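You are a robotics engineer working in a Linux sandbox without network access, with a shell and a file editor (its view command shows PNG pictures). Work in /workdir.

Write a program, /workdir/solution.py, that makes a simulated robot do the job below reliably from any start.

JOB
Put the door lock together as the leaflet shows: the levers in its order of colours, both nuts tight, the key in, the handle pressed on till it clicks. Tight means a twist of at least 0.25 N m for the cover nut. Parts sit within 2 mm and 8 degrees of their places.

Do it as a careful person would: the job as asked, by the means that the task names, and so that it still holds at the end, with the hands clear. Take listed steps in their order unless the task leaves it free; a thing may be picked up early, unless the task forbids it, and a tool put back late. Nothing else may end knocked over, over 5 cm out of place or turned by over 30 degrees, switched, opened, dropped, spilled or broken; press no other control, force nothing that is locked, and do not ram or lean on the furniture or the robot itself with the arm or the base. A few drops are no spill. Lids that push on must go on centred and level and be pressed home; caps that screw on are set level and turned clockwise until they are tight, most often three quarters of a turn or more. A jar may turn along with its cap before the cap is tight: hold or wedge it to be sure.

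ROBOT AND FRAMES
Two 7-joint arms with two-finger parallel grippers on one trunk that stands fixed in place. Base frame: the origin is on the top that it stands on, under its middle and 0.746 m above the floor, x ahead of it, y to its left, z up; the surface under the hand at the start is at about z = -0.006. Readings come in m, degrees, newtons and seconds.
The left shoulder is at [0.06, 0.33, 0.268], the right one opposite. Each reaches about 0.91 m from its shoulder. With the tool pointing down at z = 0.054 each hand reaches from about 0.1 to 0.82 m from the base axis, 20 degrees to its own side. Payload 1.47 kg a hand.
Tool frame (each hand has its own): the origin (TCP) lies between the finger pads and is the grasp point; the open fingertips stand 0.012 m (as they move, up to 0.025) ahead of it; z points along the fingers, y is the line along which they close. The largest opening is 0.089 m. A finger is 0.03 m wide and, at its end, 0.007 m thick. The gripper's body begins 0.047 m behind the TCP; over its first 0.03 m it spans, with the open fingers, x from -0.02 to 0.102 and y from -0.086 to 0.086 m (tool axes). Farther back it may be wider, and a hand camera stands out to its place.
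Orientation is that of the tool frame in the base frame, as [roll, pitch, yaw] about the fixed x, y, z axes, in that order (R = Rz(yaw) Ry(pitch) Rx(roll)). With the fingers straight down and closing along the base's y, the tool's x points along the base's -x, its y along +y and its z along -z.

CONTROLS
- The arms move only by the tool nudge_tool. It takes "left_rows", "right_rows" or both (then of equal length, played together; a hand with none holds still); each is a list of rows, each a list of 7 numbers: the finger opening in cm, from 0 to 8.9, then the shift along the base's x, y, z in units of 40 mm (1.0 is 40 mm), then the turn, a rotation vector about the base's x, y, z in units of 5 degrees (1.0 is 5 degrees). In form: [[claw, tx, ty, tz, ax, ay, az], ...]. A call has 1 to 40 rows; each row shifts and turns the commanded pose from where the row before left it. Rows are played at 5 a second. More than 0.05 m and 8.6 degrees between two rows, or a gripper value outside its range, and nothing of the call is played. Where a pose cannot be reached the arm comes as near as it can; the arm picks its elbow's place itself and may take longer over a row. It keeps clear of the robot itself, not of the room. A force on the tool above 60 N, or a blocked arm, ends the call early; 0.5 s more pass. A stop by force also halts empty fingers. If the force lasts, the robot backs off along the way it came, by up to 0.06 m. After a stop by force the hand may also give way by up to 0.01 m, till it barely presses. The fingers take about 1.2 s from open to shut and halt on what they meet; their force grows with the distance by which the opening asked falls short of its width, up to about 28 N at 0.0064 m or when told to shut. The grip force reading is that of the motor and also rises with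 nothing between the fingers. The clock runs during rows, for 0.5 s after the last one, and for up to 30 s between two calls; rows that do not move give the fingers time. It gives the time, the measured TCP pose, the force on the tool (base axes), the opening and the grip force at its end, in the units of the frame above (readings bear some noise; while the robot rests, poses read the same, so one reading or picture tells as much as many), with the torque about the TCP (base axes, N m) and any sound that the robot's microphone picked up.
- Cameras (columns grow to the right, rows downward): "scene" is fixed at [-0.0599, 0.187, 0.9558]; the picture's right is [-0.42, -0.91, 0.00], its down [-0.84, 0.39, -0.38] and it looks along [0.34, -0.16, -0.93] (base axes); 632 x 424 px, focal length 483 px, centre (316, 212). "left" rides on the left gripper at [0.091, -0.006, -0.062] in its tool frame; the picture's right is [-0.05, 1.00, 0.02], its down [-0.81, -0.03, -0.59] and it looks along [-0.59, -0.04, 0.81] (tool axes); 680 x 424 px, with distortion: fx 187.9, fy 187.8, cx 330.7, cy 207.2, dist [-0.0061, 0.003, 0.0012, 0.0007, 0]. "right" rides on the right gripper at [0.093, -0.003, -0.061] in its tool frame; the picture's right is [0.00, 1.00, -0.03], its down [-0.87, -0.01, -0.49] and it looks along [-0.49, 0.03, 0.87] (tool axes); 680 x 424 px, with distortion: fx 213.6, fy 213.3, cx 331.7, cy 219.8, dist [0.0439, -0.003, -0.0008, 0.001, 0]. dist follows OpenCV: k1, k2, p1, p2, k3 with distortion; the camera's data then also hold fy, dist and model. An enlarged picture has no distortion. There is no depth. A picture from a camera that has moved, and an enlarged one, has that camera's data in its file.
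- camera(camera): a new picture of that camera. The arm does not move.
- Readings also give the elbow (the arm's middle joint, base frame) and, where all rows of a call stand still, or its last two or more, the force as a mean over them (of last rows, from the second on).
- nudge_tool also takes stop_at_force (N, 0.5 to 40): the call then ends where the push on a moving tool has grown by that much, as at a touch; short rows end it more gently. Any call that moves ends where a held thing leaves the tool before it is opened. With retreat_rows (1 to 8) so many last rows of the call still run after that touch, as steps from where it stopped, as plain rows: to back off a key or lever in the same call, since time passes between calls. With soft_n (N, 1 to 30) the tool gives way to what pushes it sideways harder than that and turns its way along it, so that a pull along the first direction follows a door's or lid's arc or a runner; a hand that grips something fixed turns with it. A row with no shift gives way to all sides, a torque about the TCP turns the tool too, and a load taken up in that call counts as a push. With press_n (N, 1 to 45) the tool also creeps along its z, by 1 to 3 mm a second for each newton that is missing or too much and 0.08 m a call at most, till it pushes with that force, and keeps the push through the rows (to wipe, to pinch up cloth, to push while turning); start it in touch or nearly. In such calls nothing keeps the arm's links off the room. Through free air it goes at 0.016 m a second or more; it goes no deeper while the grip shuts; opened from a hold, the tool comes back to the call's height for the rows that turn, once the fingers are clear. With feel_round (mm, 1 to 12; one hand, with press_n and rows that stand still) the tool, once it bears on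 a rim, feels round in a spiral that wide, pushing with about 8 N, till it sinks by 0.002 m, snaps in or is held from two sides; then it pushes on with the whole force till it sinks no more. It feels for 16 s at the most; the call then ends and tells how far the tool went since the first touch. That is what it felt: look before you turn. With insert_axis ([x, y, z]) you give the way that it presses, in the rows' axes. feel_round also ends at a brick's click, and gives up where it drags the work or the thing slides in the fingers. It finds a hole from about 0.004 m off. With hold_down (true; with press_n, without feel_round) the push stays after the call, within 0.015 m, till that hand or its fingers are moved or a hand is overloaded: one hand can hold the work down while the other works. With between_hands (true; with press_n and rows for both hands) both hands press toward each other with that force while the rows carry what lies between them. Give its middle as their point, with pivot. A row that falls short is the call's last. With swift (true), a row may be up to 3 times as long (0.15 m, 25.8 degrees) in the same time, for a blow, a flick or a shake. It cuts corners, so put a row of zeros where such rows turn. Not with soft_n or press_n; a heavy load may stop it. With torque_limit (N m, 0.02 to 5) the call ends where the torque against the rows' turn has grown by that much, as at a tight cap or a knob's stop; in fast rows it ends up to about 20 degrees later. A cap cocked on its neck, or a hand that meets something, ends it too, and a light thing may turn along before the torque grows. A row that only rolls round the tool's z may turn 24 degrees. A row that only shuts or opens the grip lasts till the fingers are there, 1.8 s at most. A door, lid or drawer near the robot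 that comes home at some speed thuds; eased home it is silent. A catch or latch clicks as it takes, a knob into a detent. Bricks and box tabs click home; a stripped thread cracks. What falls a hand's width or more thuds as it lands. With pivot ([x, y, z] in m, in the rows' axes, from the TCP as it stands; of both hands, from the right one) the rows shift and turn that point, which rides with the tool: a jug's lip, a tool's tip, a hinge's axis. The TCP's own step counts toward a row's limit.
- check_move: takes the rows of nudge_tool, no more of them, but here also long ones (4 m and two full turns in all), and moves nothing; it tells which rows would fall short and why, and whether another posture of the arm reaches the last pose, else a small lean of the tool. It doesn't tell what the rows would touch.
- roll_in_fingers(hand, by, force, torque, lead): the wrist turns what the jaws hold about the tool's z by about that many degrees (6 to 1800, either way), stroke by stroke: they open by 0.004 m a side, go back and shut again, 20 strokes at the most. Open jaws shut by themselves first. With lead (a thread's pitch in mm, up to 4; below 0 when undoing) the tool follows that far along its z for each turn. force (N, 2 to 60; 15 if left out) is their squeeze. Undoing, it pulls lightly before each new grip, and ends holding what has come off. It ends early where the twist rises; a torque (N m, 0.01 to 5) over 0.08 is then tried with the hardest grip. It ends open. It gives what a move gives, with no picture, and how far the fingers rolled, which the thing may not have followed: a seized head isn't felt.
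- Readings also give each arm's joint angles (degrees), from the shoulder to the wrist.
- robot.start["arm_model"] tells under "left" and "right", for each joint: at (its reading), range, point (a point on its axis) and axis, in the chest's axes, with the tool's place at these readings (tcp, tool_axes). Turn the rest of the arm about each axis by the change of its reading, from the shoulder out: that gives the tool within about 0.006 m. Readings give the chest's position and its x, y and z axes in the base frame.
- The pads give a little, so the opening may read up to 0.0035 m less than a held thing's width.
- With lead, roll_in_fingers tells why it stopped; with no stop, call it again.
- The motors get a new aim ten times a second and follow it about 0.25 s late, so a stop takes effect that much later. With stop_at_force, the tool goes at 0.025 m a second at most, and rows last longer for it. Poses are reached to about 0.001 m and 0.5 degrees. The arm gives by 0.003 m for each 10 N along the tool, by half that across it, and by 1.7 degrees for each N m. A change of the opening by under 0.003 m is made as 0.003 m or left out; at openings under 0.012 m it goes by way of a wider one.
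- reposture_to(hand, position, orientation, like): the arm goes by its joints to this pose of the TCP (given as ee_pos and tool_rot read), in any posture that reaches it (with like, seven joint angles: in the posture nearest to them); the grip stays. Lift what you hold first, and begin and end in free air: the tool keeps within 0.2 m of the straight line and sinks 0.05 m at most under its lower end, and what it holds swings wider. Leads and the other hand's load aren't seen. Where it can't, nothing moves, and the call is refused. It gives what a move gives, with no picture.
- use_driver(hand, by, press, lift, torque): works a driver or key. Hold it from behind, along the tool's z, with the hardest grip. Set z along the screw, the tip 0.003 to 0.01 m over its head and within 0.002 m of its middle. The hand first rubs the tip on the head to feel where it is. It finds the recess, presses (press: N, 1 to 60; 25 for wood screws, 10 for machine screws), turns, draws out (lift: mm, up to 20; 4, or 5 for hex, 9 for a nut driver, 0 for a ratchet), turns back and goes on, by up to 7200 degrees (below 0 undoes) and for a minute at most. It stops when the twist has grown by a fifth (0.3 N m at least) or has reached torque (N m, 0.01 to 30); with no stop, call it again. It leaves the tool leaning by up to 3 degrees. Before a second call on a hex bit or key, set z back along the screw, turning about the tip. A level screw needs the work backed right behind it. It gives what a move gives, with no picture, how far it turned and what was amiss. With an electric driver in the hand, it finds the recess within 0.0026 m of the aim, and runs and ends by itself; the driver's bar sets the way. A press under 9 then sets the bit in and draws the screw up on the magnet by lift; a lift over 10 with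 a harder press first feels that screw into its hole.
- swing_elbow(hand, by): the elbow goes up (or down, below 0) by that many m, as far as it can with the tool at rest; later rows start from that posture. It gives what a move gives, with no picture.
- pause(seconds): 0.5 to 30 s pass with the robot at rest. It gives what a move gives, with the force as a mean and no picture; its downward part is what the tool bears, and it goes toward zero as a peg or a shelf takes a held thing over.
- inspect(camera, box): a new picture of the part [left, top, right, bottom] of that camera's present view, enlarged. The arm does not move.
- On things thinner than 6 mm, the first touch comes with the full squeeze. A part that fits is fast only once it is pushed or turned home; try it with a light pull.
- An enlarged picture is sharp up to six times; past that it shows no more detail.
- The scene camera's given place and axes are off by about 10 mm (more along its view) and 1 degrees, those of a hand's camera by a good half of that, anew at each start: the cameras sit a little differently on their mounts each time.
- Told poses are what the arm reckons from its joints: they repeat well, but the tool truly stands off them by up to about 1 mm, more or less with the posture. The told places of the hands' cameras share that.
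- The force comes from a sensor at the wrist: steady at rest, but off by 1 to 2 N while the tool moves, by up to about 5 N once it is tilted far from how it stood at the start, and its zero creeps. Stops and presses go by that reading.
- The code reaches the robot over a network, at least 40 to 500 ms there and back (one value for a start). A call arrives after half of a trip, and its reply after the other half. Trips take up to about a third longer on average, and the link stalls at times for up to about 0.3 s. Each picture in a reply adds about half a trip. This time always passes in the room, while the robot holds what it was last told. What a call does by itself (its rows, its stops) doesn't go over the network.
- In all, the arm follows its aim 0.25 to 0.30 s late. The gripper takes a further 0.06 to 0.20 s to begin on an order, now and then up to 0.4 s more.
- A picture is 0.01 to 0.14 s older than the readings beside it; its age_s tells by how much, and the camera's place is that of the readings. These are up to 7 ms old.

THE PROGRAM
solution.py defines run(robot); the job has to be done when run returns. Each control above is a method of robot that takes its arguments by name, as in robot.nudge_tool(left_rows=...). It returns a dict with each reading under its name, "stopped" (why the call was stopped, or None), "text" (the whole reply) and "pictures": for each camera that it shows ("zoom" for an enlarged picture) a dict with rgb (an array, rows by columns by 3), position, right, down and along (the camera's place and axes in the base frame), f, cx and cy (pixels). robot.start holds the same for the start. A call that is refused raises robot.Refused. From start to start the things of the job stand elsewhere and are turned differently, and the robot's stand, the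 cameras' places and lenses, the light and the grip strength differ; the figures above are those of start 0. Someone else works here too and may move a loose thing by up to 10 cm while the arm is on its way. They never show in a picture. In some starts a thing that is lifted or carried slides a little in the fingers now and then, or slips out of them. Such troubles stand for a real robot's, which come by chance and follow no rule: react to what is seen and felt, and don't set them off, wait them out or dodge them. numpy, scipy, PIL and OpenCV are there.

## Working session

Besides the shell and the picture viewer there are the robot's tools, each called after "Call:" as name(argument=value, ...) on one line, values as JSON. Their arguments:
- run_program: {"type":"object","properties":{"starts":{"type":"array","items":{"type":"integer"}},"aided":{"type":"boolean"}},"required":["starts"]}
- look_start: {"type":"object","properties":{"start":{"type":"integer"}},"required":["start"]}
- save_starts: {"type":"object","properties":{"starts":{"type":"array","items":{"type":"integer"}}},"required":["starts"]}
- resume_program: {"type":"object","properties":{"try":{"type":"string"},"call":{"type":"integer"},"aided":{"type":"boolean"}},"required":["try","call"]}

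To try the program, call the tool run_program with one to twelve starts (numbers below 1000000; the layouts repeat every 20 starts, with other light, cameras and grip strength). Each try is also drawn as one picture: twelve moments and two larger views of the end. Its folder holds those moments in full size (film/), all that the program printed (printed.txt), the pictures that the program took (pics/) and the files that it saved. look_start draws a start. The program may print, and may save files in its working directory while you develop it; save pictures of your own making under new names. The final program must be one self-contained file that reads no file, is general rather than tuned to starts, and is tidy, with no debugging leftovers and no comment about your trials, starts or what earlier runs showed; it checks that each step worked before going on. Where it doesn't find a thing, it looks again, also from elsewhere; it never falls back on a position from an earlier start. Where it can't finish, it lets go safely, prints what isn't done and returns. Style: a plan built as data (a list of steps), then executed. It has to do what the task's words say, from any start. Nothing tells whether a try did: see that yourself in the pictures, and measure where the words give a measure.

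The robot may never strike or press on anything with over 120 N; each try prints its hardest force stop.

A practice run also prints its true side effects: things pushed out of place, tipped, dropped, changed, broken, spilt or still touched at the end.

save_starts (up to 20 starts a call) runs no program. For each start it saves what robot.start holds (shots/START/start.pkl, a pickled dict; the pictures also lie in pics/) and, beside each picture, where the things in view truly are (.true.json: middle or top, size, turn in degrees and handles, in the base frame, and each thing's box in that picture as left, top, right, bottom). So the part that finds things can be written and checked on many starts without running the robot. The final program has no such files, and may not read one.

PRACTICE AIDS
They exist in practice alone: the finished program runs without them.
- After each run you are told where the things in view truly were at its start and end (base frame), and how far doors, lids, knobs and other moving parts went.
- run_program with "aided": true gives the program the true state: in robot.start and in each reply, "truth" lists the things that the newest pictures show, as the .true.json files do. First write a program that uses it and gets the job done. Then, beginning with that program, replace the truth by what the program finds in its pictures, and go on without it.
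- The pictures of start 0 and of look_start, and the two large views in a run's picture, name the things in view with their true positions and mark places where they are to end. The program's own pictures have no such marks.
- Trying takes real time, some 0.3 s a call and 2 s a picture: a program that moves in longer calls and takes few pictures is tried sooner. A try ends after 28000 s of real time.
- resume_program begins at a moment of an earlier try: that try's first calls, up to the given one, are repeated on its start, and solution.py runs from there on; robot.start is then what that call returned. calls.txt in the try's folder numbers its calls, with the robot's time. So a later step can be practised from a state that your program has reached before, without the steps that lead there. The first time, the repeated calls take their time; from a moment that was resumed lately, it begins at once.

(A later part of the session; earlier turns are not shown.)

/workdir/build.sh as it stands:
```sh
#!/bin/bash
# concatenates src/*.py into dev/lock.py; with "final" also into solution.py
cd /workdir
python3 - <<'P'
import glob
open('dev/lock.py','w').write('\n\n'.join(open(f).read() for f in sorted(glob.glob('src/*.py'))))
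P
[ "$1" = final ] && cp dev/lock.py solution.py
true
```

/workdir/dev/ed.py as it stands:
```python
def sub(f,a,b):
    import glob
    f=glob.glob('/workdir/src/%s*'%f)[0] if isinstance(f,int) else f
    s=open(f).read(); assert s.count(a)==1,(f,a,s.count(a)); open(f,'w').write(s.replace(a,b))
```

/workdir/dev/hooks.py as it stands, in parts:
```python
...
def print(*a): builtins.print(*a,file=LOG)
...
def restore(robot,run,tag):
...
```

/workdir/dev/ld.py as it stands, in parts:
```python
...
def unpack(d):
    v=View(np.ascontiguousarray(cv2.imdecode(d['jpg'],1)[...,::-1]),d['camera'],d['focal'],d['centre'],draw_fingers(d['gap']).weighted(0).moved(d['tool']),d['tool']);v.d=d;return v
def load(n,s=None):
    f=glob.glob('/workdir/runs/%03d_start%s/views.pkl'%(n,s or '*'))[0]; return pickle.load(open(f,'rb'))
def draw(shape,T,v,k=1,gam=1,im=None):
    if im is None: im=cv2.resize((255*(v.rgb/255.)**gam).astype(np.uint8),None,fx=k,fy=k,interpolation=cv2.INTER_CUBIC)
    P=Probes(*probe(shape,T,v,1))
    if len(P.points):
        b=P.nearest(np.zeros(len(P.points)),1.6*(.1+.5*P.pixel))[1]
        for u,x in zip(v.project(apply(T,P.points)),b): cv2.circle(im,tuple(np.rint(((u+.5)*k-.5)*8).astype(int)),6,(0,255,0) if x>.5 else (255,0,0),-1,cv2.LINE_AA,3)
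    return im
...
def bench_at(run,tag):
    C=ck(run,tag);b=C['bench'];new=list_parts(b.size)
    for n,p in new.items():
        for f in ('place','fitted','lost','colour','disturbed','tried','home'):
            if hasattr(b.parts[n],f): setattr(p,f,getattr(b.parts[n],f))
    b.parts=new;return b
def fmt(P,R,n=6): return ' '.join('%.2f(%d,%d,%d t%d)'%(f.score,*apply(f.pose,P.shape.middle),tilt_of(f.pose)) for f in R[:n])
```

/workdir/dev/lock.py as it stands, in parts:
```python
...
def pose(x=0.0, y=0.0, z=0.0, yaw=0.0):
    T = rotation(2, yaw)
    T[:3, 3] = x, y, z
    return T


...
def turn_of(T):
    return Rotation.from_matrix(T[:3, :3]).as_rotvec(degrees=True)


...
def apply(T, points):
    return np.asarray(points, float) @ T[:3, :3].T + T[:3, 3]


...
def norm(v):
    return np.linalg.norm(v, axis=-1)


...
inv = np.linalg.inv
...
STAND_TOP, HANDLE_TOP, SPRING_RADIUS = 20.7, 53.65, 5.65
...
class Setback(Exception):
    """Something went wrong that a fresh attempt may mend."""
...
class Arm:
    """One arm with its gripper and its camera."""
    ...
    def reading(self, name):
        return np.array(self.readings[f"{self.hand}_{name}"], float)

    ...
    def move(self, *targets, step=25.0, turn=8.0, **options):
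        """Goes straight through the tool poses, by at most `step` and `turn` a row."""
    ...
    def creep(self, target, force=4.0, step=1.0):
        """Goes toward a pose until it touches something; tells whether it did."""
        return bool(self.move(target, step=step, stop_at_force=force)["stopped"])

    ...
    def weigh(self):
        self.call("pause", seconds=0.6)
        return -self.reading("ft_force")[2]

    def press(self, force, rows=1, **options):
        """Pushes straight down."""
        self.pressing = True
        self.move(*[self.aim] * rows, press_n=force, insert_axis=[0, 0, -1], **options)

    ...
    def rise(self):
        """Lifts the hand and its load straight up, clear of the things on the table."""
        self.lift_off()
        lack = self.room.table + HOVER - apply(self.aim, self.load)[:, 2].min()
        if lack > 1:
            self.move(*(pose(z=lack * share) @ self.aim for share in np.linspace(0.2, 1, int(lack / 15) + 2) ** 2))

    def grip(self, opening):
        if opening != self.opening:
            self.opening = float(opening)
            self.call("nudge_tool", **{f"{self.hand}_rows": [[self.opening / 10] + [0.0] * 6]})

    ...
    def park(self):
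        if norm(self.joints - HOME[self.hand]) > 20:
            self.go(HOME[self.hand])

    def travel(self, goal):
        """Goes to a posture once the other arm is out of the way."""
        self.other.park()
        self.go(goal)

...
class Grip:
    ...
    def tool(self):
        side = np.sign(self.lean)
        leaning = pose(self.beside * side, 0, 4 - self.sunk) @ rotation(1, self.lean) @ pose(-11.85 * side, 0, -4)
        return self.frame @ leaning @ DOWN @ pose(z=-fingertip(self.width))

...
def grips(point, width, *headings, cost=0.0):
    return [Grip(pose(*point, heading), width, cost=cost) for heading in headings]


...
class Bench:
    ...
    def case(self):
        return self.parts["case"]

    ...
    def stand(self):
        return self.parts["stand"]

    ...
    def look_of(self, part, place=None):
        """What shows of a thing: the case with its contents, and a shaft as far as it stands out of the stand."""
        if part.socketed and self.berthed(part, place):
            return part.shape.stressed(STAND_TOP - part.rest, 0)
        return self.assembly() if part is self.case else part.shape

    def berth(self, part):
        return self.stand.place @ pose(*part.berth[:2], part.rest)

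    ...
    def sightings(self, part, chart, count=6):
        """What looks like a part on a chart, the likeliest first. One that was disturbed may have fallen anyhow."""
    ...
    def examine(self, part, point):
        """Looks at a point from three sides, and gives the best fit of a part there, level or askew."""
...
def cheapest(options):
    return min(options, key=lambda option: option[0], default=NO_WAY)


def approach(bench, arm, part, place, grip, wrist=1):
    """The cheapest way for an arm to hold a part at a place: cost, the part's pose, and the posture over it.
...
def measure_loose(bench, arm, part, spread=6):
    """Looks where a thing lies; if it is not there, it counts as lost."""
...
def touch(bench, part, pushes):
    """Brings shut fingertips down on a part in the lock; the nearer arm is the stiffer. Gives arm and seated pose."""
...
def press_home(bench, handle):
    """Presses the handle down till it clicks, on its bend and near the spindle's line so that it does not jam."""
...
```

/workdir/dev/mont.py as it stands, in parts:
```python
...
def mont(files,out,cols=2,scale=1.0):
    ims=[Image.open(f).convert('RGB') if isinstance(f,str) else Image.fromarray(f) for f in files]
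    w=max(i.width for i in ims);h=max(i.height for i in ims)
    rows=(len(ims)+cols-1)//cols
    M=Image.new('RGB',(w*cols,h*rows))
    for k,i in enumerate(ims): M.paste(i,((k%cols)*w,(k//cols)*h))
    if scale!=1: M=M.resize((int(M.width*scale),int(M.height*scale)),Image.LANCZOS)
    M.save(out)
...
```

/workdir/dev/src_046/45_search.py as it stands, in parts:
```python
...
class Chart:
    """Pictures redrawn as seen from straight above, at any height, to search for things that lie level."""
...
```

```bash
cd /workdir; ./build.sh; cd dev; export OMP_NUM_THREADS=1; cat > t50.py <<'E'
from ld import *
D=load(51,104); b=bench_at('051_start104','seek 34'); P=b.parts['key']
V=lambda r:[unpack(D['views'][i]) for i in r]
class A:
    def __init__(s,v): s.v=v
    def look(s,*a): return s.v
pt=np.r_[apply(b.stand.place,(0,10,0))[:2],b.room.table+20]
ch=Chart(V(range(30,34)),pt-125,pt+125,.7)
for n in ('key','spindle'): print(n,fmt(b.parts[n],b.sightings(b.parts[n],ch)),b.berth(b.parts[n])[:3,3])
f0=b.sightings(P,ch)[0]
L=V((38,39,40)); it=iter(L); b.hover=lambda *a:A(next(it))
f=b.examine(P,np.array((440,-187,35.))); print(fmt(P,[f]),f.pose[2],f.pose[:3,3]); mont([draw(b.look_of(P,f.pose),f.pose,v) for v in L]+[draw(b.look_of(P,f0.pose),f0.pose,v) for v in ch.views],'a.png',3,.75)
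E
python3 t50.py; cat ../src/40_vision.py ../src/45_search.py
```

```text
key 0.58(438,-187,35 t0) 0.39(441,-186,35 t0) 0.06(341,-330,35 t0) 0.06(341,-330,35 t0) 0.06(341,-330,35 t0) 0.06(341,-330,35 t0) [ 440.2  -186.95   -1.18]
spindle 0.62(446,-134,27 t0) 0.31(447,-139,27 t0) 0.28(453,-135,27 t0) 0.14(443,-136,27 t0) 0.06(342,-330,27 t0) 0.06(342,-330,27 t0) [ 446.46 -133.63   -1.16]
0.55(440,-188,35 t0) [-0.01  0.01  1.   -1.43] [ 440.56 -187.53   -1.43]
# ---------------------------------------------------------------- measuring in pictures

@dataclass
class View:
    """An undistorted picture, its camera, the shapes that may hide things in it, and the pose of its hand."""
    rgb: np.ndarray
    camera: np.ndarray
    focal: float
    centre: np.ndarray
    screens: Shape
    tool: np.ndarray

    def __post_init__(self):
        self.tone = cv2.GaussianBlur(np.log(self.rgb.astype(np.float32) + 40), (0, 0), 0.7)
        self.station = tuple(np.rint(self.camera[:3, 3] / 10))

    def project(self, points):
        c = apply(inv(self.camera), points)
        return c[..., :2] / np.maximum(c[..., 2:], 1.0) * self.focal + self.centre

    def contains(self, uv, border=3):
        return np.all((uv > border) & (uv < np.array(self.rgb.shape[1::-1]) - 1 - border), axis=-1)

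    def merit(self, points):
        """How well each point shows: best from straight above, zero where hidden."""
        uv, eye = self.project(points), self.camera[:3, 3]
        merit = unit(eye - points)[:, 2] * self.contains(uv, 8)
        merit[merit > 0] *= ~self.screens.hides(points[merit > 0], eye)
        return merit

    def colours(self, points):
        """The colours of those points that show."""
        uv = self.project(points)
        uv = np.rint(uv[self.contains(uv) & ~self.screens.hides(points, self.camera[:3, 3])]).astype(int)
        return self.rgb[uv[:, 1], uv[:, 0]].astype(float)


@dataclass
class Probes:
    """Lines across a shape's edges, with the offsets and strengths of the picture's edges along each."""
    points: np.ndarray
    normals: np.ndarray
    weights: np.ndarray
    pixel: np.ndarray
    offsets: np.ndarray
    strengths: np.ndarray

    def nearest(self, shift, spread):
        """The most likely offset for each probe when it has moved by `shift`, and the belief in it."""
        belief = self.strengths * np.exp(-0.5 * ((self.offsets - shift[:, None]) / spread[:, None]) ** 2)
        best = np.arange(len(belief)), belief.argmax(1)
        return self.offsets[best], belief[best]


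def probe(shape, T, view, reach, limit=900):
    """Finds the picture's edges within `reach` of those of the shape at pose T."""
    eye = apply(inv(T), view.camera[:3, 3])
    edges = shape.edges[view.contains(view.project(apply(T, shape.edges[:, :3])), -60)]
    stride = len(edges) // (2 * limit) + 1
    p, t, w = Shape(edges[::stride], shape.solids).outline(eye)
    world = apply(T, p)
    keep = view.contains(view.project(world), 5) & ~view.screens.hides(world, view.camera[:3, 3], 1.0)
    p, t, w = p[keep], t[keep], w[keep] * stride
    if not len(p):
        return p, p, w, w, np.zeros((0, 5)), np.zeros((0, 5))
    m = unit(np.cross(t, eye - p))
    uv, ahead, aside = (view.project(apply(T, p + d)) for d in (0, 0.1 * t, 0.1 * m))
    along = unit(ahead - uv)
    across = along[:, ::-1] * (1, -1)
    rate = ((aside - uv) * across).sum(1) * 10
    across, pixel = across * np.sign(rate)[:, None], 1 / np.abs(rate)
    n = int(np.clip(reach / np.median(pixel), 3, 60)) + 3
    steps = np.arange(-n, n + 1)
    grid = uv[:, None] + steps[:, None] * across[:, None]
    strips = [cv2.remap(view.tone, (grid + k * along[:, None]).astype(np.float32), None, cv2.INTER_LINEAR,
                        borderMode=cv2.BORDER_REPLICATE) for k in (-2, 0, 2)]
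    mean = sum(strips) / 3
    slope = norm(mean[:, 2:] - mean[:, :-2]) / 2
    skew = norm(strips[2] - strips[0])[:, 2:-2] / 4
    left, mid, right = slope[:, :-2], slope[:, 1:-1], slope[:, 2:]
    peak = (mid > left) & (mid >= right)
    strength = peak * mid ** 2 / (mid ** 2 + 0.016 ** 2 + (2.5 * skew) ** 2) * (0.85 + 0.15 * np.tanh(mid / 0.1))
    offset = steps[2:-2] + peak * 0.5 * (left - right) / np.minimum(left - 2 * mid + right, -1e-9)
    best = np.arange(len(p))[:, None], np.argsort(-strength, axis=1)[:, :5]
    return p, m, w, pixel, offset[best] * pixel[:, None], strength[best]


def probe_all(shape, T, views, reach):
    return Probes(*map(np.concatenate, zip(*(probe(shape, T, view, reach) for view in views))))


@dataclass
class Fit:
    """A measured pose, the share of the shape's edges that the pictures bear out, and how much of it shows."""
    pose: np.ndarray
    score: float = 0.0
    seen: float = 0.0
    size: float = 1.0


def best_start(probes, J, reach, slack):
    """The shift and turn, on a coarse grid, that brings most probes onto an edge."""
    pick = slice(None, None, len(J) // 250 + 1)
    w, J = probes.weights[pick], J[pick] * slack
    gain, axes = np.linalg.eigh(J.T @ (J * w[:, None]) / w.sum())
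    gain, axes = np.sqrt(np.maximum(gain[-3:], 1e-9)), axes[:, -3:]
    step = max(reach / 9, 0.2)
    spans = [np.arange(-n, n + 1) * step / g for g in gain for n in [int(min(0.7 * reach, 2.5 * g) / step)]]
    grid = np.stack(np.meshgrid(*spans), -1).reshape(-1, 3) @ axes.T
    bins = np.arange(-60, 61) * step / 3
    table = (probes.strengths[pick, :, None] * np.exp(-0.5 * ((probes.offsets[pick, :, None] - bins) / step) ** 2))
    index = np.clip(np.rint(grid @ J.T * 3 / step).astype(int) + 60, 0, 120)
    score = table.max(1)[np.arange(len(J)), index] @ w / w.sum() - 0.004 * norm(grid) ** 2
    return grid[score.argmax()] * slack, step


def fit(shape, guess, views, slack, reach=3.0, stretch=1e-6):
    """Lays a shape's edges onto the pictures' edges.

    `slack` tells how far the guess may be off along and about the shape's axes, `stretch` how far its size.
    """
    slack = np.r_[slack, stretch]
    total = np.zeros(7)
    for stage, span in enumerate((reach, max(reach / 3, 1.0), 0.8)):
        probes = probe_all(shape.scaled(1 + total[6]), guess @ twist(total), views, span)
        if len(probes.points) < 12:
            return Fit(guess)
        p, m = probes.points, probes.normals
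        J = np.c_[m, np.radians(np.cross(p, m)), (p * m).sum(1)]
        x, coarse = best_start(probes, J, reach, slack) if stage == 0 else (np.zeros(7), span / 3)
        fine = 0.1 + 0.5 * probes.pixel
        for blur in np.geomspace(1.5 * coarse, 0.03, 8):
            offset, belief = probes.nearest(J @ x, fine + blur)
            w = belief * probes.weights / (fine + blur) ** 2 / 8
            x = np.linalg.solve(J.T @ (J * w[:, None]) + np.diag(slack ** -2), J.T @ (w * offset) - total / slack ** 2)
        total += x
    belief = probes.nearest(J @ x, 1.6 * fine)[1]
    return Fit(guess @ twist(total), belief @ probes.weights / probes.weights.sum(), probes.weights.sum(), 1 + total[6])


def match(shape, guess, views, slack, spread=(0,) * 6, frame=None, reach=4.0, sure=0.72):
    """Fits a shape; unless that fit is sure, also from guesses that lie off by `spread`, which have to fit better.

    Slack and spread go by the axes of `frame`, or else by the base's axes through the shape's middle.
    """
    def merit(found):
        off = twist_of(inv(frame) @ found.pose) / slack
        return found.score - 0.015 * np.log1p(off @ off) * max(50 / (found.seen + 1), 1) ** 2

    frame = pose(*apply(guess, shape.middle)) if frame is None else frame
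    shape = shape.moved(inv(frame) @ guess)
    best = fit(shape, frame, views, slack, reach)
    if best.seen and best.score < sure:
        starts = itertools.product(*({-off, 0, off} for off in spread))
        other = max((fit(shape, frame @ twist(start), views, slack, reach) for start in starts), key=merit)
        for _ in range(2):
            other = fit(shape, other.pose, views, slack, reach)
            best = other if merit(other) > merit(best) + 0.03 else best
    return replace(best, pose=best.pose @ inv(frame) @ guess)
# ---------------------------------------------------------------- searching pictures for a shape

class Chart:
    """Pictures redrawn as seen from straight above, at any height, to search for things that lie level."""
    DIRECTIONS = 12

    def __init__(self, views, low, high, cell=1.25):
        self.views, self.low, self.cell, self.pitch = views, np.array(low[:2], float), cell, 2.4 * cell
        self.cells = ((np.array(high[:2]) - self.low) / self.cell).astype(int)
        self.layers = {}

    def picture(self, z):
        """The plane at height z, two pixels a cell, each from the view that sees it best, and that view's number."""
        size, step = tuple(2 * self.cells), self.cell / 2
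        x, y = (np.linspace(a, a + n * self.cell, n // 4) for a, n in zip(self.low, self.cells))
        points = np.stack([*np.meshgrid(x, y), np.full((len(y), len(x)), z)], -1).reshape(-1, 3)
        merit = np.array([view.merit(points) for view in self.views])
        source = np.where(merit.max(0) > 0, merit.argmax(0), 255).astype(np.uint8).reshape(len(y), -1)
        source = cv2.resize(source, size, interpolation=cv2.INTER_NEAREST)
        plane = np.array([[step, 0, self.low[0] - step / 2], [0, step, self.low[1] - step / 2], [0, 0, z], [0, 0, 1]])
        tone = np.zeros((*source.shape, 3), np.float32)
        for k, view in enumerate(self.views):
            lens = np.array([[view.focal, 0, view.centre[0], 0], [0, view.focal, view.centre[1], 0], [0, 0, 1, 0]])
            blur = max(0.5 * step * view.focal / abs(view.camera[2, 3] - z), 0.1)
            warped = cv2.warpPerspective(cv2.GaussianBlur(view.tone, (0, 0), blur), lens @ inv(view.camera) @ plane,
                                         size, flags=cv2.INTER_LINEAR | cv2.WARP_INVERSE_MAP,
                                         borderMode=cv2.BORDER_REPLICATE)
            cv2.copyTo(warped, np.uint8(source == k), tone)
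        return tone, source

    def layer(self, level):
        """For each direction, how surely an edge that runs that way lies at each cell."""
        if level not in self.layers:
            tone, source = self.picture(level * self.pitch)
            gx, gy = (cv2.Sobel(tone, -1, k, 1 - k, scale=1 / 8) for k in (1, 0))
            c, s = (cv2.blur(v @ np.ones(3, np.float32), (3, 3)) for v in (gy * gy - gx * gx, -2 * gx * gy))
            power = np.hypot(c, s) + 1e-12
            strength = power / (power + 0.016 ** 2 + 0.15 * cv2.dilate(power, np.ones((5, 5))))
            strength[cv2.morphologyEx(source, cv2.MORPH_GRADIENT, np.ones((5, 5))) > 0] = 0
            maps = []
            for a in np.arange(self.DIRECTIONS, dtype=np.float32) * np.float32(2 * np.pi / self.DIRECTIONS):
                aligned = np.clip(2.5 * (c * np.cos(a) + s * np.sin(a)) / power - 1.4, 0, 1)
                fine = cv2.dilate(np.uint8(255 * strength * aligned), np.ones((3, 3)))
                maps.append(cv2.resize(fine, tuple(self.cells), interpolation=cv2.INTER_AREA))
            self.layers[level] = np.uint8(np.clip(maps - 0.5 * np.mean(maps, axis=0, dtype=np.float32), 0, 255))
        return self.layers[level]

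    def search(self, shape, z, yaws, count, allowed=None):
        """The likeliest poses of a shape at height z, within a range of yaws, whose middle is at an allowed place."""
        span = yaws[1] - yaws[0]
        p, t, w = shape.outline(np.array([0.0, 0.0, 1e5]))
        pick = np.searchsorted(np.cumsum(w), (np.arange(90) + 0.5) * w.sum() / 90)
        middle = np.r_[(p.min(0) + p.max(0))[:2] / 2, 0]
        p, t = p[pick] - middle, t[pick]
        reach = int(norm(p[:, :2]).max() / self.cell) + 2
        levels = np.rint((p[:, 2] + z) / self.pitch).astype(int)
        layers = {k: np.pad(self.layer(k), ((0, 0), (reach, reach), (reach, reach))) for k in set(levels)}
        nx, ny = self.cells
        best, best_yaw = np.zeros((ny, nx), np.uint16), np.zeros((ny, nx), np.float32)
        for yaw in np.linspace(*yaws, int(np.radians(span) * reach / 1.6) + 1, endpoint=False):
            shifts = np.rint(apply(pose(yaw=yaw), p)[:, :2] / self.cell).astype(int) + reach
            ways = np.rint((np.degrees(np.arctan2(t[:, 1], t[:, 0])) + yaw) * self.DIRECTIONS / 180).astype(int)
            score = np.zeros_like(best)
            for (i, j), level, way in zip(shifts, levels, ways % self.DIRECTIONS):
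                score += layers[level][way, j:j + ny, i:i + nx]
            best_yaw[score > best] = yaw
            np.maximum(best, score, out=best)
        if allowed:
            spots = self.low + self.cell * np.mgrid[:nx:4, :ny:4].T
            best *= cv2.resize(np.uint8(allowed(np.insert(spots, 2, z, axis=-1))), (nx, ny))
        found = []
        for _ in range(count):
            j, i = np.unravel_index(best.argmax(), best.shape)
            spot = pose(*(self.low + self.cell * np.array([i, j])), z, best_yaw[j, i])
            found += [spot @ pose(yaw=flip) @ pose(*-middle) for flip in (0, 180) if flip < span or not flip]
            cv2.circle(best, (int(i), int(j)), 7, 0, -1)
        return found

    def candidates(self, shape, z, yaws=(0, 360), count=6, allowed=None, height_slack=0.7, stretch=1e-6):
        """Searches for a shape, and rates each find by the pictures from the two places that see it best."""
        stations = [list(group) for _, group in itertools.groupby(self.views, lambda view: view.station)]
        slack, found = (2, 2, height_slack, 0.1, 0.1, 4), []
        for guess in self.search(shape, z, yaws, count, allowed):
            points = apply(guess, shape.sample(30))
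            merit = np.array([np.max([view.merit(points) for view in views], axis=0).mean() for views in stations])
            best = np.argsort(-merit)[:2]
            fits = [fit(shape, guess, stations[k], slack, 2.4 * self.cell, stretch) for k in best]
            found.append(replace(fits[0], score=np.average([f.score for f in fits], weights=merit[best] ** 3 + 1e-9)))
        return sorted(found, key=lambda f: -f.score)
```

View /workdir/dev/a.png

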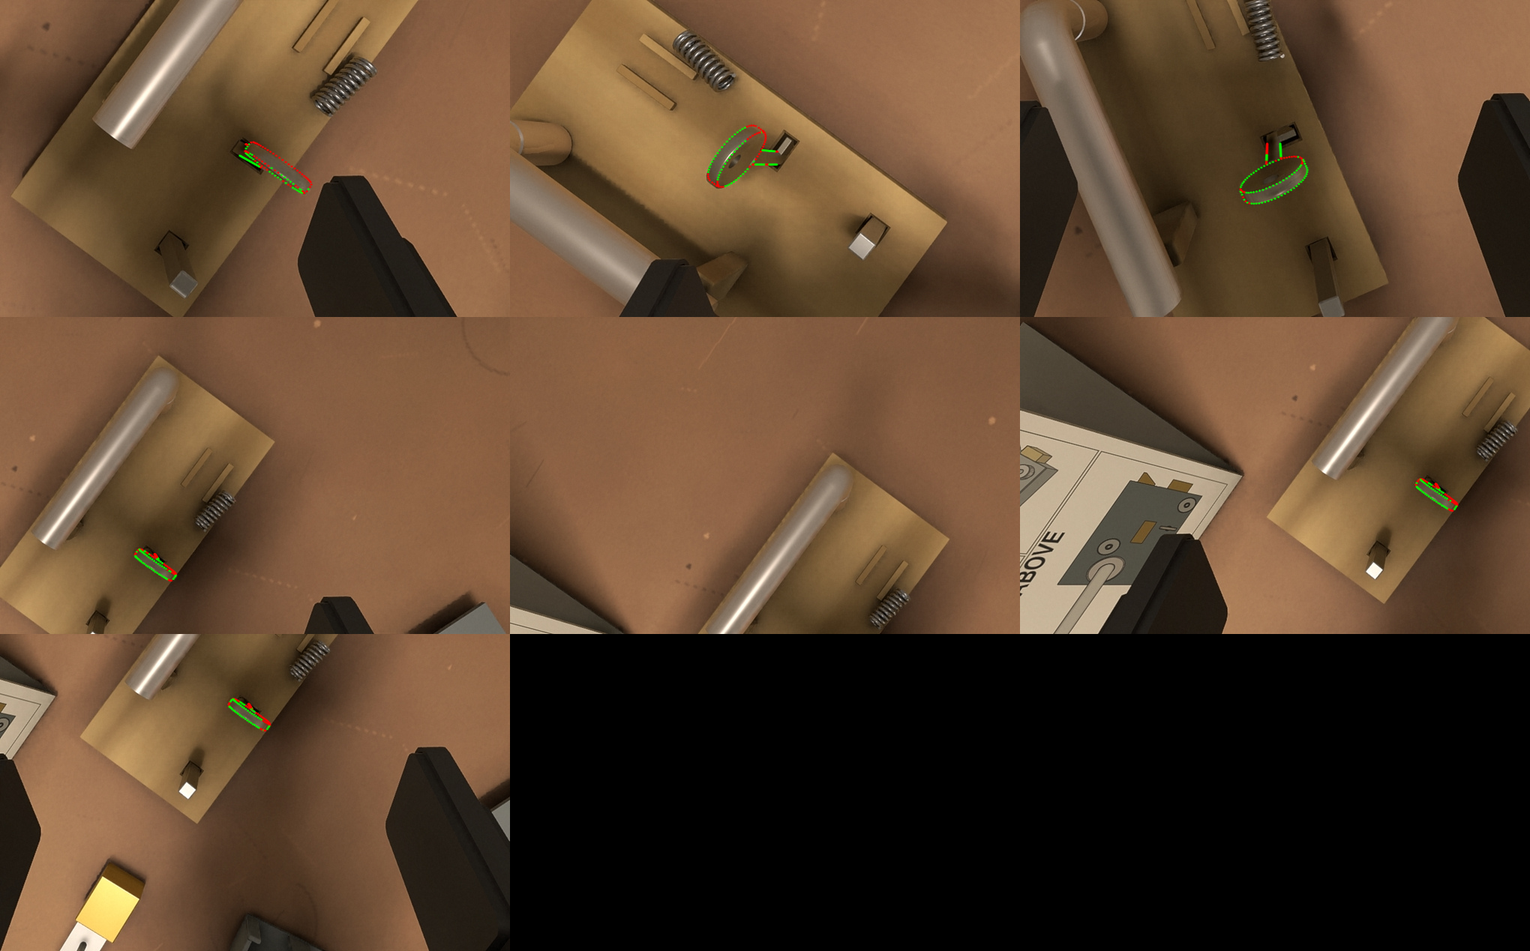

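```bash
cd /workdir; for d in runs/04[456]* runs/050*; do if grep -q "== press_home" $d/log.txt; then echo "--- $d"; grep "FITTED handle" $d/log.txt | tail -1; awk '/== press_home/{f=1} f&&/press_n|TOUCH|heard/' $d/log.txt | sed "s/'insert_axis': \[0, 0, -1\]//" | cut -c1-150; fi; done
```

```text
--- runs/044_start78
   FITTED handle [ 0.28 -0.21  3.5  -0.68 -4.15  0.42]
   #834 t1545 l nudge [179.7 108.5 113. ] g0.0 F [-0.5  0.   1.3] {'stop_at_force': 3} stopped in row 16 (left hand) TOUCH
   #835 t1549 l nudge [180.9 106.8 111.7] g0.0 F [-0.2  2.7 14.6] {'press_n': 15, } 
   #836 t1553 l nudge [179.4 104.9 111.8] g0.0 F [-10.6   4.5  29.5] {'press_n': 30, } heard: snap
--- runs/045_start100
   FITTED handle [ 0.57 -0.2   3.56 -0.58 -4.05  0.13]
   #851 t1273 l nudge [234.6  57.6 111.2] g0.0 F [-0.3  0.2  0.9] {'stop_at_force': 3} stopped in row 16 (left hand) TOUCH
   #852 t1277 l nudge [236.   53.7 110.3] g0.0 F [-0.9 -2.7 13.9] {'press_n': 15, } heard: snap
--- runs/045_start115
   FITTED handle [-0.01 -0.05  3.34 -0.16 -3.94 -0.28]
   #930 t1664 l nudge [283.5  10.4 105.8] g0.0 F [0.  0.5 1.4] {'stop_at_force': 3} stopped in row 16 (left hand) TOUCH
   #931 t1668 l nudge [284.7   8.1 104.7] g0.0 F [ 0.1  2.7 15.1] {'press_n': 15, } 
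   #932 t1672 l nudge [282.9   6.4 104.2] g0.0 F [-8.5  3.8 28.2] {'press_n': 30, } heard: snap
--- runs/046_start103
   FITTED handle [ 0.12  0.27  3.18  0.15 -3.64  0.67]
   #836 t1514 l nudge [308.   67.9 114.9] g0.0 F [ 0.  -0.5  0.5] {'stop_at_force': 3} stopped in row 17 (left hand) TOUCH
   #837 t1518 l nudge [310.6  66.6 113.2] g0.0 F [ 0.3  1.4 14.4] {'press_n': 15, } 
   #838 t1522 l nudge [313.1  64.4 112.7] g0.0 F [-1.8  2.5 30.7] {'press_n': 30, } 
   #839 t1526 l nudge [315.5  62.  112.6] g0.0 F [-2.4  3.7 43.4] {'press_n': 45, } 
   #849 t1544 l nudge [309.3  65.9 114.6] g0.0 F [-0.1 -0.4  0.7] {'stop_at_force': 3} stopped in row 17 (left hand) TOUCH
   #850 t1548 l nudge [311.4  64.5 113.6] g0.0 F [ 0.2  1.6 14.5] {'press_n': 15, } 
   #851 t1552 l nudge [312.7  59.8 113.5] g0.0 F [-3.  -1.4 30.5] {'press_n': 30, } heard: snap
--- runs/046_start116
   FITTED handle [ 0.57 -0.34  3.18 -2.23 -3.72  0.67]
   #969 t1589 r nudge [ 260.6 -291.7  104.9] g0.0 F [0.  1.7 0.7] {'stop_at_force': 3} stopped in row 15 (right hand) TOUCH
   #970 t1592 r nudge [ 262.  -291.9  103.1] g0.0 F [-0.2  3.1 12.6] {'press_n': 15, } 
   #971 t1596 r nudge [ 263.8 -291.5  102.6] g0.0 F [-3.5  2.3 31.4] {'press_n': 30, } 
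   #972 t1600 r nudge [ 265.5 -291.8  102.5] g0.0 F [-4.9  3.9 44.6] {'press_n': 45, } 
   #973 t1602 r nudge [ 261.3 -292.3  103.3] g0.0 F [0.5 0.3 6.3]  heard: snap
--- runs/050_start101
   FITTED handle [-0.31 -0.06  3.   -0.05 -3.37 -1.78]
   #971 t1688 l nudge [323.2  54.  106.6] g0.0 F [-0.3 -0.7  1.1] {'stop_at_force': 3} stopped in row 17 (left hand) TOUCH
   #972 t1692 l nudge [325.7  51.8 103.9] g0.0 F [-0.8 -0.2 14.4] {'press_n': 15, } 
   #973 t1695 l nudge [327.2  49.5 103.8] g0.0 F [-3.3  2.6 29.8] {'press_n': 30, } 
   #974 t1699 l nudge [328.6  47.9 103.6] g0.0 F [-6.7  3.9 44.9] {'press_n': 45, } 
   #975 t1700 l nudge [327.3  46.1 102.7] g0.0 F [-1.  -3.1  1.6]  heard: snap stops so far: 1, the hardest at 60 N stopped in row 2 (left hand): the 
   #984 t1713 l nudge [323.4  55.5 106.7] g0.0 F [-0.3 -0.5  0.2] {'stop_at_force': 3} stops so far: 1, the hardest at 60 N stopped in row 17 (left ha
   #985 t1717 l nudge [324.8  54.4 106.4] g0.0 F [-2.9  2.  14.4] {'press_n': 15, } stops so far: 1, the hardest at 60 N
--- runs/050_start104
   FITTED handle [ 0.33  0.09  3.56 -0.78 -4.03  1.18]
   #1092 t1783 l nudge [310.9  52.8 109.4] g0.0 F [ 0.1 -0.7  0.8] {'stop_at_force': 3} stopped in row 16 (left hand) TOUCH
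   #1093 t1786 l nudge [313.2  51.4 107. ] g0.0 F [-0.6 -0.8 14.1] {'press_n': 15, } 
   #1094 t1790 l nudge [315.   48.  106.4] g0.0 F [-2.3 -0.4 30.1] {'press_n': 30, } 
   #1095 t1794 l nudge [316.4  45.7 106.3] g0.0 F [-4.6  0.1 45.1] {'press_n': 45, } 
   #1096 t1795 l nudge [313.3  47.8 105. ] g0.0 F [ 0.3 -8.5 10.7]  heard: snap
--- runs/050_start105
   FITTED handle [ 0.46 -0.05  3.53  1.08 -4.17  1.  ]
   #1059 t1983 l nudge [323.2  89.6 103.6] g0.0 F [-0.8 -0.8  1.8] {'stop_at_force': 3} stopped in row 17 (left hand) TOUCH
   #1060 t1987 l nudge [326.1  88.3 101.8] g0.0 F [-1.4  0.  14.8] {'press_n': 15, } 
   #1061 t1991 l nudge [325.8  84.3 100.5] g0.0 F [-7.  -2.6 30. ] {'press_n': 30, } heard: snap
--- runs/050_start106
   FITTED handle [ 0.34  0.14  3.44  0.26 -4.04 -0.37]
   #872 t1492 l nudge [243.4  21.6 106.9] g0.0 F [-0.6  0.6  1.9] {'stop_at_force': 3} stopped in row 17 (left hand) TOUCH
   #873 t1496 l nudge [245.1  19.2 106.1] g0.0 F [-1.6  1.8 15.3] {'press_n': 15, } 
   #874 t1500 l nudge [245.5  16.1 103.8] g0.0 F [-5.2  1.6 29.6] {'press_n': 30, } heard: snap
--- runs/050_start109
   FITTED handle [ 0.73 -0.05  3.59  0.11 -4.14 -2.24]
   #890 t1327 l nudge [251.   70.6 113.3] g0.0 F [ 0.2 -0.6  0.5] {'stop_at_force': 3} stopped in row 16 (left hand) TOUCH
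   #891 t1331 l nudge [253.8  68.2 112.1] g0.0 F [ 0.4  2.4 15.5] {'press_n': 15, } 
   #892 t1334 l nudge [254.3  64.3 111.6] g0.0 F [-3.9  0.6 30.9] {'press_n': 30, } heard: snap
```

```bash
cd /workdir; cat > dev/hx.py <<'E'
import hooks, numpy as np
import lock as K
from lock import pose,inv,apply
P=hooks.print
def start(robot):
    b=hooks.restore(robot,'051_start101','end')['bench']; hooks.STATE['verbose']=False
    for a in b.arms: a.aim=a.tool; a.clicked=False
    return b,b.parts['handle']
def ramp(b,h,arm,slant,gain=.5,top=45,dz=1.5):
    H=b.case.place@h.seat; R=H[:3,:3]; t0=arm.tool.copy(); way=[arm.aim]
    F0=TARE[0]
    for k in range(40):
        F=arm.reading('ft_force')-F0
        want=-F[2]*slant*R[:,0]
        e=(F-want)[:2]
        arm.move(pose(*gain*e,-dz)@way[-1]); way.append(pose(*gain*e,-dz)@way[-1]); arm.aim=way[-1]
        F=arm.reading('ft_force')-F0
        P('  step',k,'F(handle)',-R.T@F,'T',R.T@arm.reading('wrist_torque'),'d',R.T@(arm.tool-t0)[:3,3],'rot',R.T@K.turn_of(arm.tool@inv(t0)),'aim',R.T@(arm.aim-t0)[:3,3],'CLICK' if arm.clicked else '')
        if arm.clicked or F[2]>top: break
    arm.move(*way[::-1][1:],step=5); P('  back',arm.reading('ft_force'),arm.clicked)
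    arm.rise()
TARE=[0]
def tips(robot,x,slant,heads=(0,180),only=None,**k):
    b,h=start(robot)
    if only is not None:
        b.arms[1-only].park(); b.arms=[b.arms[only]]
    lo=K.Arm.lower
    def lower(s,*a):
        s.weigh(); TARE[0]=s.reading('ft_force'); return lo(s,*a)
    K.Arm.lower=lower
    arm,_=K.touch(b,h,K.grips((x,0,K.HANDLE_TOP*b.size),0,*heads)); P('arm',arm.hand,'size',b.size)
    ramp(b,h,arm,slant,**k)
def collar(robot,z,x=4,only=None,**k):
    b,h=start(robot)
    if only is not None:
        b.arms[1-only].park(); b.arms=[b.arms[only]]
    place=b.case.place@h.seat
    c,T,q,arm,g=K.cheapest((*K.approach(b,a,h,place,g),a,g) for a in b.arms for g in K.grips((x,0,z),18.5*b.size,0,180))
    arm.travel(q); arm.grip(30); arm.move(pose(z=55)@place@g.tool); K.measure_loose(b,arm,b.case)
    arm.creep(b.case.place@h.seat@g.tool,5,4); arm.weigh(); TARE[0]=arm.reading('ft_force'); arm.grip(0); P('arm',arm.hand,arm.gap)
    arm.rise_=arm.rise; arm.rise=lambda:0
    ramp(b,h,arm,0,**k); arm.grip(30); arm.rise_()
E
cat > solution.py <<'E'
import sys; sys.path.insert(0,'/workdir/dev')
import hx
def run(robot): hx.tips(robot,1.5,0.25,only=0)
E
```

```text
(no output)
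```

Call:
resume_program(try="051_start101", call=312, aided=true)

```text
start 101: the program ran to its end; ended at 655 s after 24 calls; force stops 0; side effects: none; picture: runs/052_start101/film.png
truly, at the start (base frame, m): lock case middle [0.3, 0.01, 0.012], turned -106.0 degrees; red lock lever middle [0.323, 0.159, 0.008], turned -100.0 degrees; yellow lock lever middle [0.272, 0.17, 0.008], turned -103.0 degrees; green lock lever middle [0.432, 0.132, 0.008], turned -103.0 degrees; blue lock lever middle [0.373, 0.147, 0.008], turned -105.0 degrees; latch bolt middle [0.458, -0.082, 0.002], turned 88.0 degrees; dead bolt middle [0.389, -0.059, 0.002], turned 83.0 degrees; brass follower middle [0.17, 0.148, 0.004], turned -108.0 degrees; nylon spacer middle [0.327, 0.227, -0.005], turned -83.0 degrees; handle rose middle [0.355, 0.271, -0.004], turned -92.0 degrees; lock cover middle [0.206, -0.293, 0.014], turned 4.0 degrees; square spindle middle [0.359, -0.192, 0.024], turned 170.0 degrees; door key middle [0.362, -0.245, 0.032], turned -92.0 degrees; coil spring middle [0.386, -0.298, 0.019], turned 92.0 degrees; cover nut middle [0.46, 0.239, 0.002], turned 116.0 degrees; cover nut middle [0.553, 0.122, 0.002], turned 79.0 degrees
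truly, at the end (base frame, m): lock case middle [0.3, 0.011, 0.012], turned -107.0 degrees; red lock lever middle [0.323, 0.159, 0.008], turned -100.0 degrees; yellow lock lever middle [0.272, 0.17, 0.008], turned -103.0 degrees; green lock lever middle [0.432, 0.132, 0.008], turned -103.0 degrees; blue lock lever middle [0.373, 0.147, 0.008], turned -105.0 degrees; latch bolt middle [0.458, -0.082, 0.002], turned 88.0 degrees; dead bolt middle [0.389, -0.059, 0.002], turned 83.0 degrees; nylon spacer middle [0.327, 0.227, -0.005], turned -83.0 degrees; handle rose middle [0.322, 0.058, 0.024], turned 71.0 degrees; lock cover middle [0.301, 0.012, 0.023], turned -107.0 degrees; square spindle middle [0.322, 0.057, 0.023], turned 164.0 degrees; door key middle [0.263, 0.004, 0.032], turned -107.0 degrees; coil spring middle [0.386, -0.298, 0.019], turned 93.0 degrees; cover nut middle [0.46, 0.239, 0.002], turned 116.0 degrees; cover nut middle [0.553, 0.122, 0.002], turned 79.0 degrees; door handle middle [0.336, 0.103, 0.057], turned -106.0 degrees
```

```bash
cd /workdir; cat $(ls -d runs/* | tail -1)/log.txt | cut -c1-200
```

```text
      fit0 v0 case: 0.58 seen 551 [ 0.9   0.4   0.02 -0.02  0.02  0.14] 0.1s 
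   #326 t645 l nudge [322.4  55.6 107.5] g0.0 F [0.4 0.  1.2] {'stop_at_force': 3} stopped in row 16 (left hand) TOUCH
arm left size 1.0056085046290781
  step 0 F(handle) [ 0.32 -0.01 -3.  ] T [-0.04  0.02 -0.02] d [ 0.8 -0.6  0. ] rot [ 0. -0. -0.] aim [ 0.16  0.   -1.5 ] 
  step 1 F(handle) [ 0.48  0.14 -6.2 ] T [-0.03  0.07 -0.01] d [ 0.86  0.25 -0.2 ] rot [ 0.2 -0.  -0. ] aim [ 0.38  0.01 -3.  ] 
  step 2 F(handle) [ 1.18  0.25 -8.5 ] T [-0.07  0.12 -0.01] d [ 1.37  0.3  -0.4 ] rot [ 0.2  0.1 -0. ] aim [ 0.92 -0.06 -4.5 ] 
  step 3 F(handle) [  1.17   0.66 -10.6 ] T [-0.05  0.21 -0.01] d [ 2.04  0.5  -0.4 ] rot [ 0.3  0.1 -0. ] aim [ 1.39 -0.19 -6.  ] 
  step 4 F(handle) [  2.37   0.81 -13.8 ] T [ 0.01  0.22 -0.01] d [ 2.39  1.44 -0.7 ] rot [0.4 0.1 0.1] aim [ 2.13 -0.51 -7.5 ] 
  step 5 F(handle) [  3.31   1.19 -16.  ] T [ 0.03  0.32 -0.02] d [ 3.25  1.69 -0.8 ] rot [0.5 0.2 0.1] aim [ 2.68 -0.91 -9.  ] 
  step 6 F(handle) [  3.92   0.54 -19.1 ] T [ 0.02  0.36 -0.02] d [ 4.19  2.07 -1.  ] rot [0.6 0.2 0.2] aim [  3.03  -1.5  -10.5 ] 
  step 7 F(handle) [  4.7    1.08 -21.1 ] T [-0.01  0.37  0.  ] d [ 4.2   1.66 -1.4 ] rot [0.7 0.3 0.2] aim [  3.46  -1.77 -12.  ] CLICK
  back [ 0.2 -0.2 -0.1] True
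```

```bash
cd /workdir; cat > solution.py <<'E'
import sys; sys.path.insert(0,'/workdir/dev')
import hx
def run(robot): hx.collar(robot,4,only=0,dz=1,top=28)
E
```

```text
(no output)
```

Call:
resume_program(try="051_start101", call=312, aided=true)

```text
start 101: the program ran to its end; ended at 659 s after 27 calls; force stops 0; side effects: none; picture: runs/053_start101/film.png
truly, at the start (base frame, m): lock case middle [0.3, 0.01, 0.012], turned -106.0 degrees; red lock lever middle [0.323, 0.159, 0.008], turned -100.0 degrees; yellow lock lever middle [0.272, 0.17, 0.008], turned -103.0 degrees; green lock lever middle [0.432, 0.132, 0.008], turned -103.0 degrees; blue lock lever middle [0.373, 0.147, 0.008], turned -105.0 degrees; latch bolt middle [0.458, -0.082, 0.002], turned 88.0 degrees; dead bolt middle [0.389, -0.059, 0.002], turned 83.0 degrees; brass follower middle [0.17, 0.148, 0.004], turned -108.0 degrees; nylon spacer middle [0.327, 0.227, -0.005], turned -83.0 degrees; handle rose middle [0.355, 0.271, -0.004], turned -92.0 degrees; lock cover middle [0.206, -0.293, 0.014], turned 4.0 degrees; square spindle middle [0.359, -0.192, 0.024], turned 170.0 degrees; door key middle [0.362, -0.245, 0.032], turned -92.0 degrees; coil spring middle [0.386, -0.298, 0.019], turned 92.0 degrees; cover nut middle [0.46, 0.239, 0.002], turned 116.0 degrees; cover nut middle [0.553, 0.122, 0.002], turned 79.0 degrees
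truly, at the end (base frame, m): lock case middle [0.3, 0.011, 0.012], turned -107.0 degrees; red lock lever middle [0.323, 0.159, 0.008], turned -100.0 degrees; yellow lock lever middle [0.272, 0.17, 0.008], turned -103.0 degrees; green lock lever middle [0.432, 0.132, 0.008], turned -103.0 degrees; blue lock lever middle [0.373, 0.147, 0.008], turned -105.0 degrees; latch bolt middle [0.458, -0.082, 0.002], turned 88.0 degrees; dead bolt middle [0.389, -0.059, 0.002], turned 83.0 degrees; nylon spacer middle [0.327, 0.227, -0.005], turned -83.0 degrees; handle rose middle [0.323, 0.057, 0.024], turned 71.0 degrees; lock cover middle [0.301, 0.011, 0.023], turned -107.0 degrees; door key middle [0.263, 0.004, 0.032], turned -108.0 degrees; coil spring middle [0.386, -0.298, 0.019], turned 93.0 degrees; cover nut middle [0.46, 0.239, 0.002], turned 116.0 degrees; cover nut middle [0.553, 0.122, 0.002], turned 79.0 degrees; door handle middle [0.336, 0.103, 0.057], turned -107.0 degrees; lever rest middle [0.35, 0.151, -0.001], turned -103.0 degrees
```

```bash
cd /workdir; cat $(ls -d runs/* | tail -1)/log.txt | cut -c1-200
```

```text
      fit0 v0 case: 0.57 seen 545 [ 0.84  0.41  0.11 -0.02  0.03  0.14] 0.1s 
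arm left 18.2
  step 0 F(handle) [ 0.21  0.69 -2.4 ] T [-0.    0.01  0.  ] d [ 0.07  0.12 -0.1 ] rot [-0.   0.1  0. ] aim [-0.35 -0.23 -1.13] 
  step 1 F(handle) [-0.36  0.52 -4.  ] T [0.01 0.02 0.  ] d [ 0.07  0.12 -0.2 ] rot [ 0.1  0.  -0.1] aim [-0.46 -0.57 -2.13] 
  step 2 F(handle) [ 1.11  0.12 -6.  ] T [ 0.02  0.11 -0.01] d [ 0.19  0.06 -0.3 ] rot [0.1 0.1 0.1] aim [-0.28 -0.83 -3.13] 
  step 3 F(handle) [-0.02  1.14 -5.7 ] T [-0.    0.07  0.  ] d [ 0.07  0.12 -0.6 ] rot [ 0.1  0.1 -0. ] aim [-0.83 -0.89 -4.13] 
  step 4 F(handle) [ 1.66  1.12 -8.3 ] T [-0.    0.16  0.  ] d [ 0.26  0.18 -0.7 ] rot [0.1 0.2 0.1] aim [-0.82 -1.46 -5.13] 
  step 5 F(handle) [  1.18   0.98 -10.1 ] T [-0.    0.15  0.  ] d [ 0.19  0.06 -0.7 ] rot [0.2 0.1 0.1] aim [-1.65 -2.01 -6.13] 
  step 6 F(handle) [ -0.82   1.74 -11.7 ] T [-0.02  0.08  0.  ] d [ 0.1   0.03 -1.  ] rot [ 0.3  0.  -0.1] aim [-2.23 -2.5  -7.13] 
  step 7 F(handle) [  0.63   1.44 -13.8 ] T [-0.02  0.15  0.  ] d [ 0.19  0.06 -1.  ] rot [0.3 0.  0. ] aim [-1.82 -3.37 -8.13] 
  step 8 F(handle) [  0.17   1.2  -15.  ] T [0.   0.13 0.  ] d [ 0.12 -0.07 -1.1 ] rot [0.5 0.  0. ] aim [-2.13 -4.09 -9.13] 
  step 9 F(handle) [  0.66  -0.43 -16.1 ] T [ 0.05  0.16 -0.01] d [ 0.18 -0.26 -1.2 ] rot [ 0.7 -0.1  0.1] aim [ -2.21  -4.68 -10.13] 
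  step 10 F(handle) [ -0.63   0.76 -16.6 ] T [0.01 0.18 0.01] d [ 0.05 -0.51 -1.9 ] rot [0.6 0.  0. ] aim [ -2.54  -4.47 -11.13] CLICK
  back [ 0.   0.5 -5.1] True
```

```bash
cd /workdir/dev; python3 - <<'E'
from ed import sub
sub(55,'''    def lift_off(self):''','''    def push_till_click(self, slant, force):
        """Pushes down ever harder, with a sideways share that is kept as given, then eases off along the same way."""
        way = [self.aim]
        while len(way) < 35 and not self.clicked and norm((self.tool - way[0])[:3, 3]) < 10:
            *aside, up = self.reading("ft_force")
            if up > force:
                break
            way.append(pose(*(aside + up * slant[:2]) / 2, -2) @ way[-1])
            self.move(way[-1], stop_at_force=15)
            self.aim = way[-1]
        self.move(*way[::-1], pose(z=10) @ way[0], step=5)

    def lift_off(self):''')
sub(70,'''    """Presses the handle down till it clicks, on its bend and near the spindle's line so that it does not jam."""
    for x in (7, 2, 10):
        arm, _ = touch(bench, handle, grips((x, 0, HANDLE_TOP * bench.size), 0, 0, 180))
        for force in (15, 30, 45):
            arm.press(force, 15)
            if arm.clicked or arm.other.clicked:
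                break
        arm.rise()
        if arm.clicked or arm.other.clicked:
            return
    raise Setback("the handle does not click")''','''    """Presses the handle down till it clicks, from the top of its bend toward its socket so that it does not jam."""
    for slant in (0.22, 0.14, 0.3):
        if not any(arm.clicked for arm in bench.arms):
            arm, _ = touch(bench, handle, grips((1.5, 0, HANDLE_TOP * bench.size), 0, 0, 180))
            arm.push_till_click(slant * bench.case.place[:3, 0], 50)
            arm.rise()
    if not any(arm.clicked for arm in bench.arms):
        raise Setback("the handle does not click")''')
E
cd ..; ./build.sh; cat > solution.py <<'E'
import sys; sys.path.insert(0,'/workdir/dev')
import hx,hooks
import lock as K
def run(robot):
    b,h=hx.start(robot); hooks.STATE['verbose']=True; K.press_home(b,h)
E
```

```text
(no output)
```

Call:
resume_program(try="051_start101", call=312, aided=true)

```text
start 101: the program ran to its end; ended at 650 s after 20 calls; force stops 0; side effects: none; picture: runs/054_start101/film.png
truly, at the start (base frame, m): lock case middle [0.3, 0.01, 0.012], turned -106.0 degrees; red lock lever middle [0.323, 0.159, 0.008], turned -100.0 degrees; yellow lock lever middle [0.272, 0.17, 0.008], turned -103.0 degrees; green lock lever middle [0.432, 0.132, 0.008], turned -103.0 degrees; blue lock lever middle [0.373, 0.147, 0.008], turned -105.0 degrees; latch bolt middle [0.458, -0.082, 0.002], turned 88.0 degrees; dead bolt middle [0.389, -0.059, 0.002], turned 83.0 degrees; brass follower middle [0.17, 0.148, 0.004], turned -108.0 degrees; nylon spacer middle [0.327, 0.227, -0.005], turned -83.0 degrees; handle rose middle [0.355, 0.271, -0.004], turned -92.0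 degrees; lock cover middle [0.206, -0.293, 0.014], turned 4.0 degrees; square spindle middle [0.359, -0.192, 0.024], turned 170.0 degrees; door key middle [0.362, -0.245, 0.032], turned -92.0 degrees; coil spring middle [0.386, -0.298, 0.019], turned 92.0 degrees; cover nut middle [0.46, 0.239, 0.002], turned 116.0 degrees; cover nut middle [0.553, 0.122, 0.002], turned 79.0 degrees
truly, at the end (base frame, m): lock case middle [0.301, 0.011, 0.012], turned -107.0 degrees; red lock lever middle [0.323, 0.159, 0.008], turned -100.0 degrees; yellow lock lever middle [0.272, 0.17, 0.008], turned -103.0 degrees; green lock lever middle [0.432, 0.132, 0.008], turned -103.0 degrees; blue lock lever middle [0.373, 0.147, 0.008], turned -105.0 degrees; latch bolt middle [0.458, -0.082, 0.002], turned 88.0 degrees; dead bolt middle [0.389, -0.059, 0.002], turned 83.0 degrees; nylon spacer middle [0.327, 0.227, -0.005], turned -83.0 degrees; handle rose middle [0.323, 0.058, 0.024], turned 71.0 degrees; lock cover middle [0.301, 0.012, 0.023], turned -107.0 degrees; door key middle [0.263, 0.005, 0.032], turned -107.0 degrees; coil spring middle [0.386, -0.298, 0.019], turned 93.0 degrees; cover nut middle [0.46, 0.239, 0.002], turned 116.0 degrees; cover nut middle [0.553, 0.122, 0.002], turned 79.0 degrees; door handle middle [0.336, 0.103, 0.057], turned -107.0 degrees; lever rest middle [0.35, 0.151, -0.001], turned -103.0 degrees
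```

```bash
cd /workdir; cat $(ls -d runs/* | tail -1)/log.txt | cut -c1-200
```

```text
   #314 t625 r repos [388.6 -30.  265.3] g23.0 F [-0.3  0.3 -0.5] [ 77.  -2. -40. 113.  13.  75. 113.] cl55  
   #315 t627 r repos [ 370.3 -110.9  447.4] g23.0 F [-0.6  0.7  0.1] [ 38. -12.  -6.  93.   6. 102.  70.] cl24  
   #316 t628 r repos [ 436.4 -124.1  377.7] g23.0 F [-0.3  0.4  0.1] [ 31.  -4. -16.  99.  25.  94.  67.] cl27  
   #317 t630 r repos [ 243.8 -345.6  612.5] g23.0 F [-0.3  0.1 -0.5] [ -9. -30.   6.  74.  -5. 130.  43.] cl43  
   #318 t631 r repos [ 220.  -331.3  578.1] g23.0 F [-0.1  0.4 -1. ] [-38. -34.  20.  80.  -0. 135.   1.] cl103  
   #319 t634 l repos [321.4  56.5 176.2] g12.8 F [ 0.2 -0.3  0. ] [-46. -14.  -0. 140.   0.  54.  60.] cl132  
   #320 t635 l nudge [321.5  56.5 176.3] g39.7 F [ 0.2 -0.4  0.1]  
   #321 t636 l nudge [321.8  56.3 131.9] g39.7 F [-0.1 -0.3 -0.1]  
      fit0 v0 case: 0.59 seen 551 [ 0.89  0.38 -0.18 -0.02  0.03  0.16] 0.1s 
   #323 t638 l nudge [321.6  56.3 131.6] g0.0 F [ 0.2 -0.3  0.2]  
   #324 t638 l nudge [321.8  56.  118.8] g0.0 F [0.5 0.  0.3]  
   #325 t642 l nudge [322.4  55.5 107.6] g0.0 F [0.1 0.2 1.3] {'stop_at_force': 3} stopped in row 16 (left hand) TOUCH
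   #326 t643 l nudge [322.3  55.8 107.4] g0.0 F [ 0.3 -0.1  3.8] {'stop_at_force': 15} 
   #327 t644 l nudge [322.8  54.2 107.1] g0.0 F [0.5 0.9 7.5] {'stop_at_force': 15} 
   #328 t645 l nudge [323.3  53.6 107.1] g0.0 F [ 0.   1.5 10.9] {'stop_at_force': 15} 
   #329 t646 l nudge [324.1  53.3 106.4] g0.0 F [ 0.2  2.2 12.5] {'stop_at_force': 15} 
   #330 t646 l nudge [324.6  53.  106.2] g0.0 F [ 0.5  3.3 16.8] {'stop_at_force': 15} 
   #331 t647 l nudge [324.2  52.6 105.8] g0.0 F [-1.2  5.  21.3] {'stop_at_force': 15} heard: snap
   #332 t650 l nudge [321.6  55.8 117.1] g0.0 F [-0.1 -0.3  0.1]  
```

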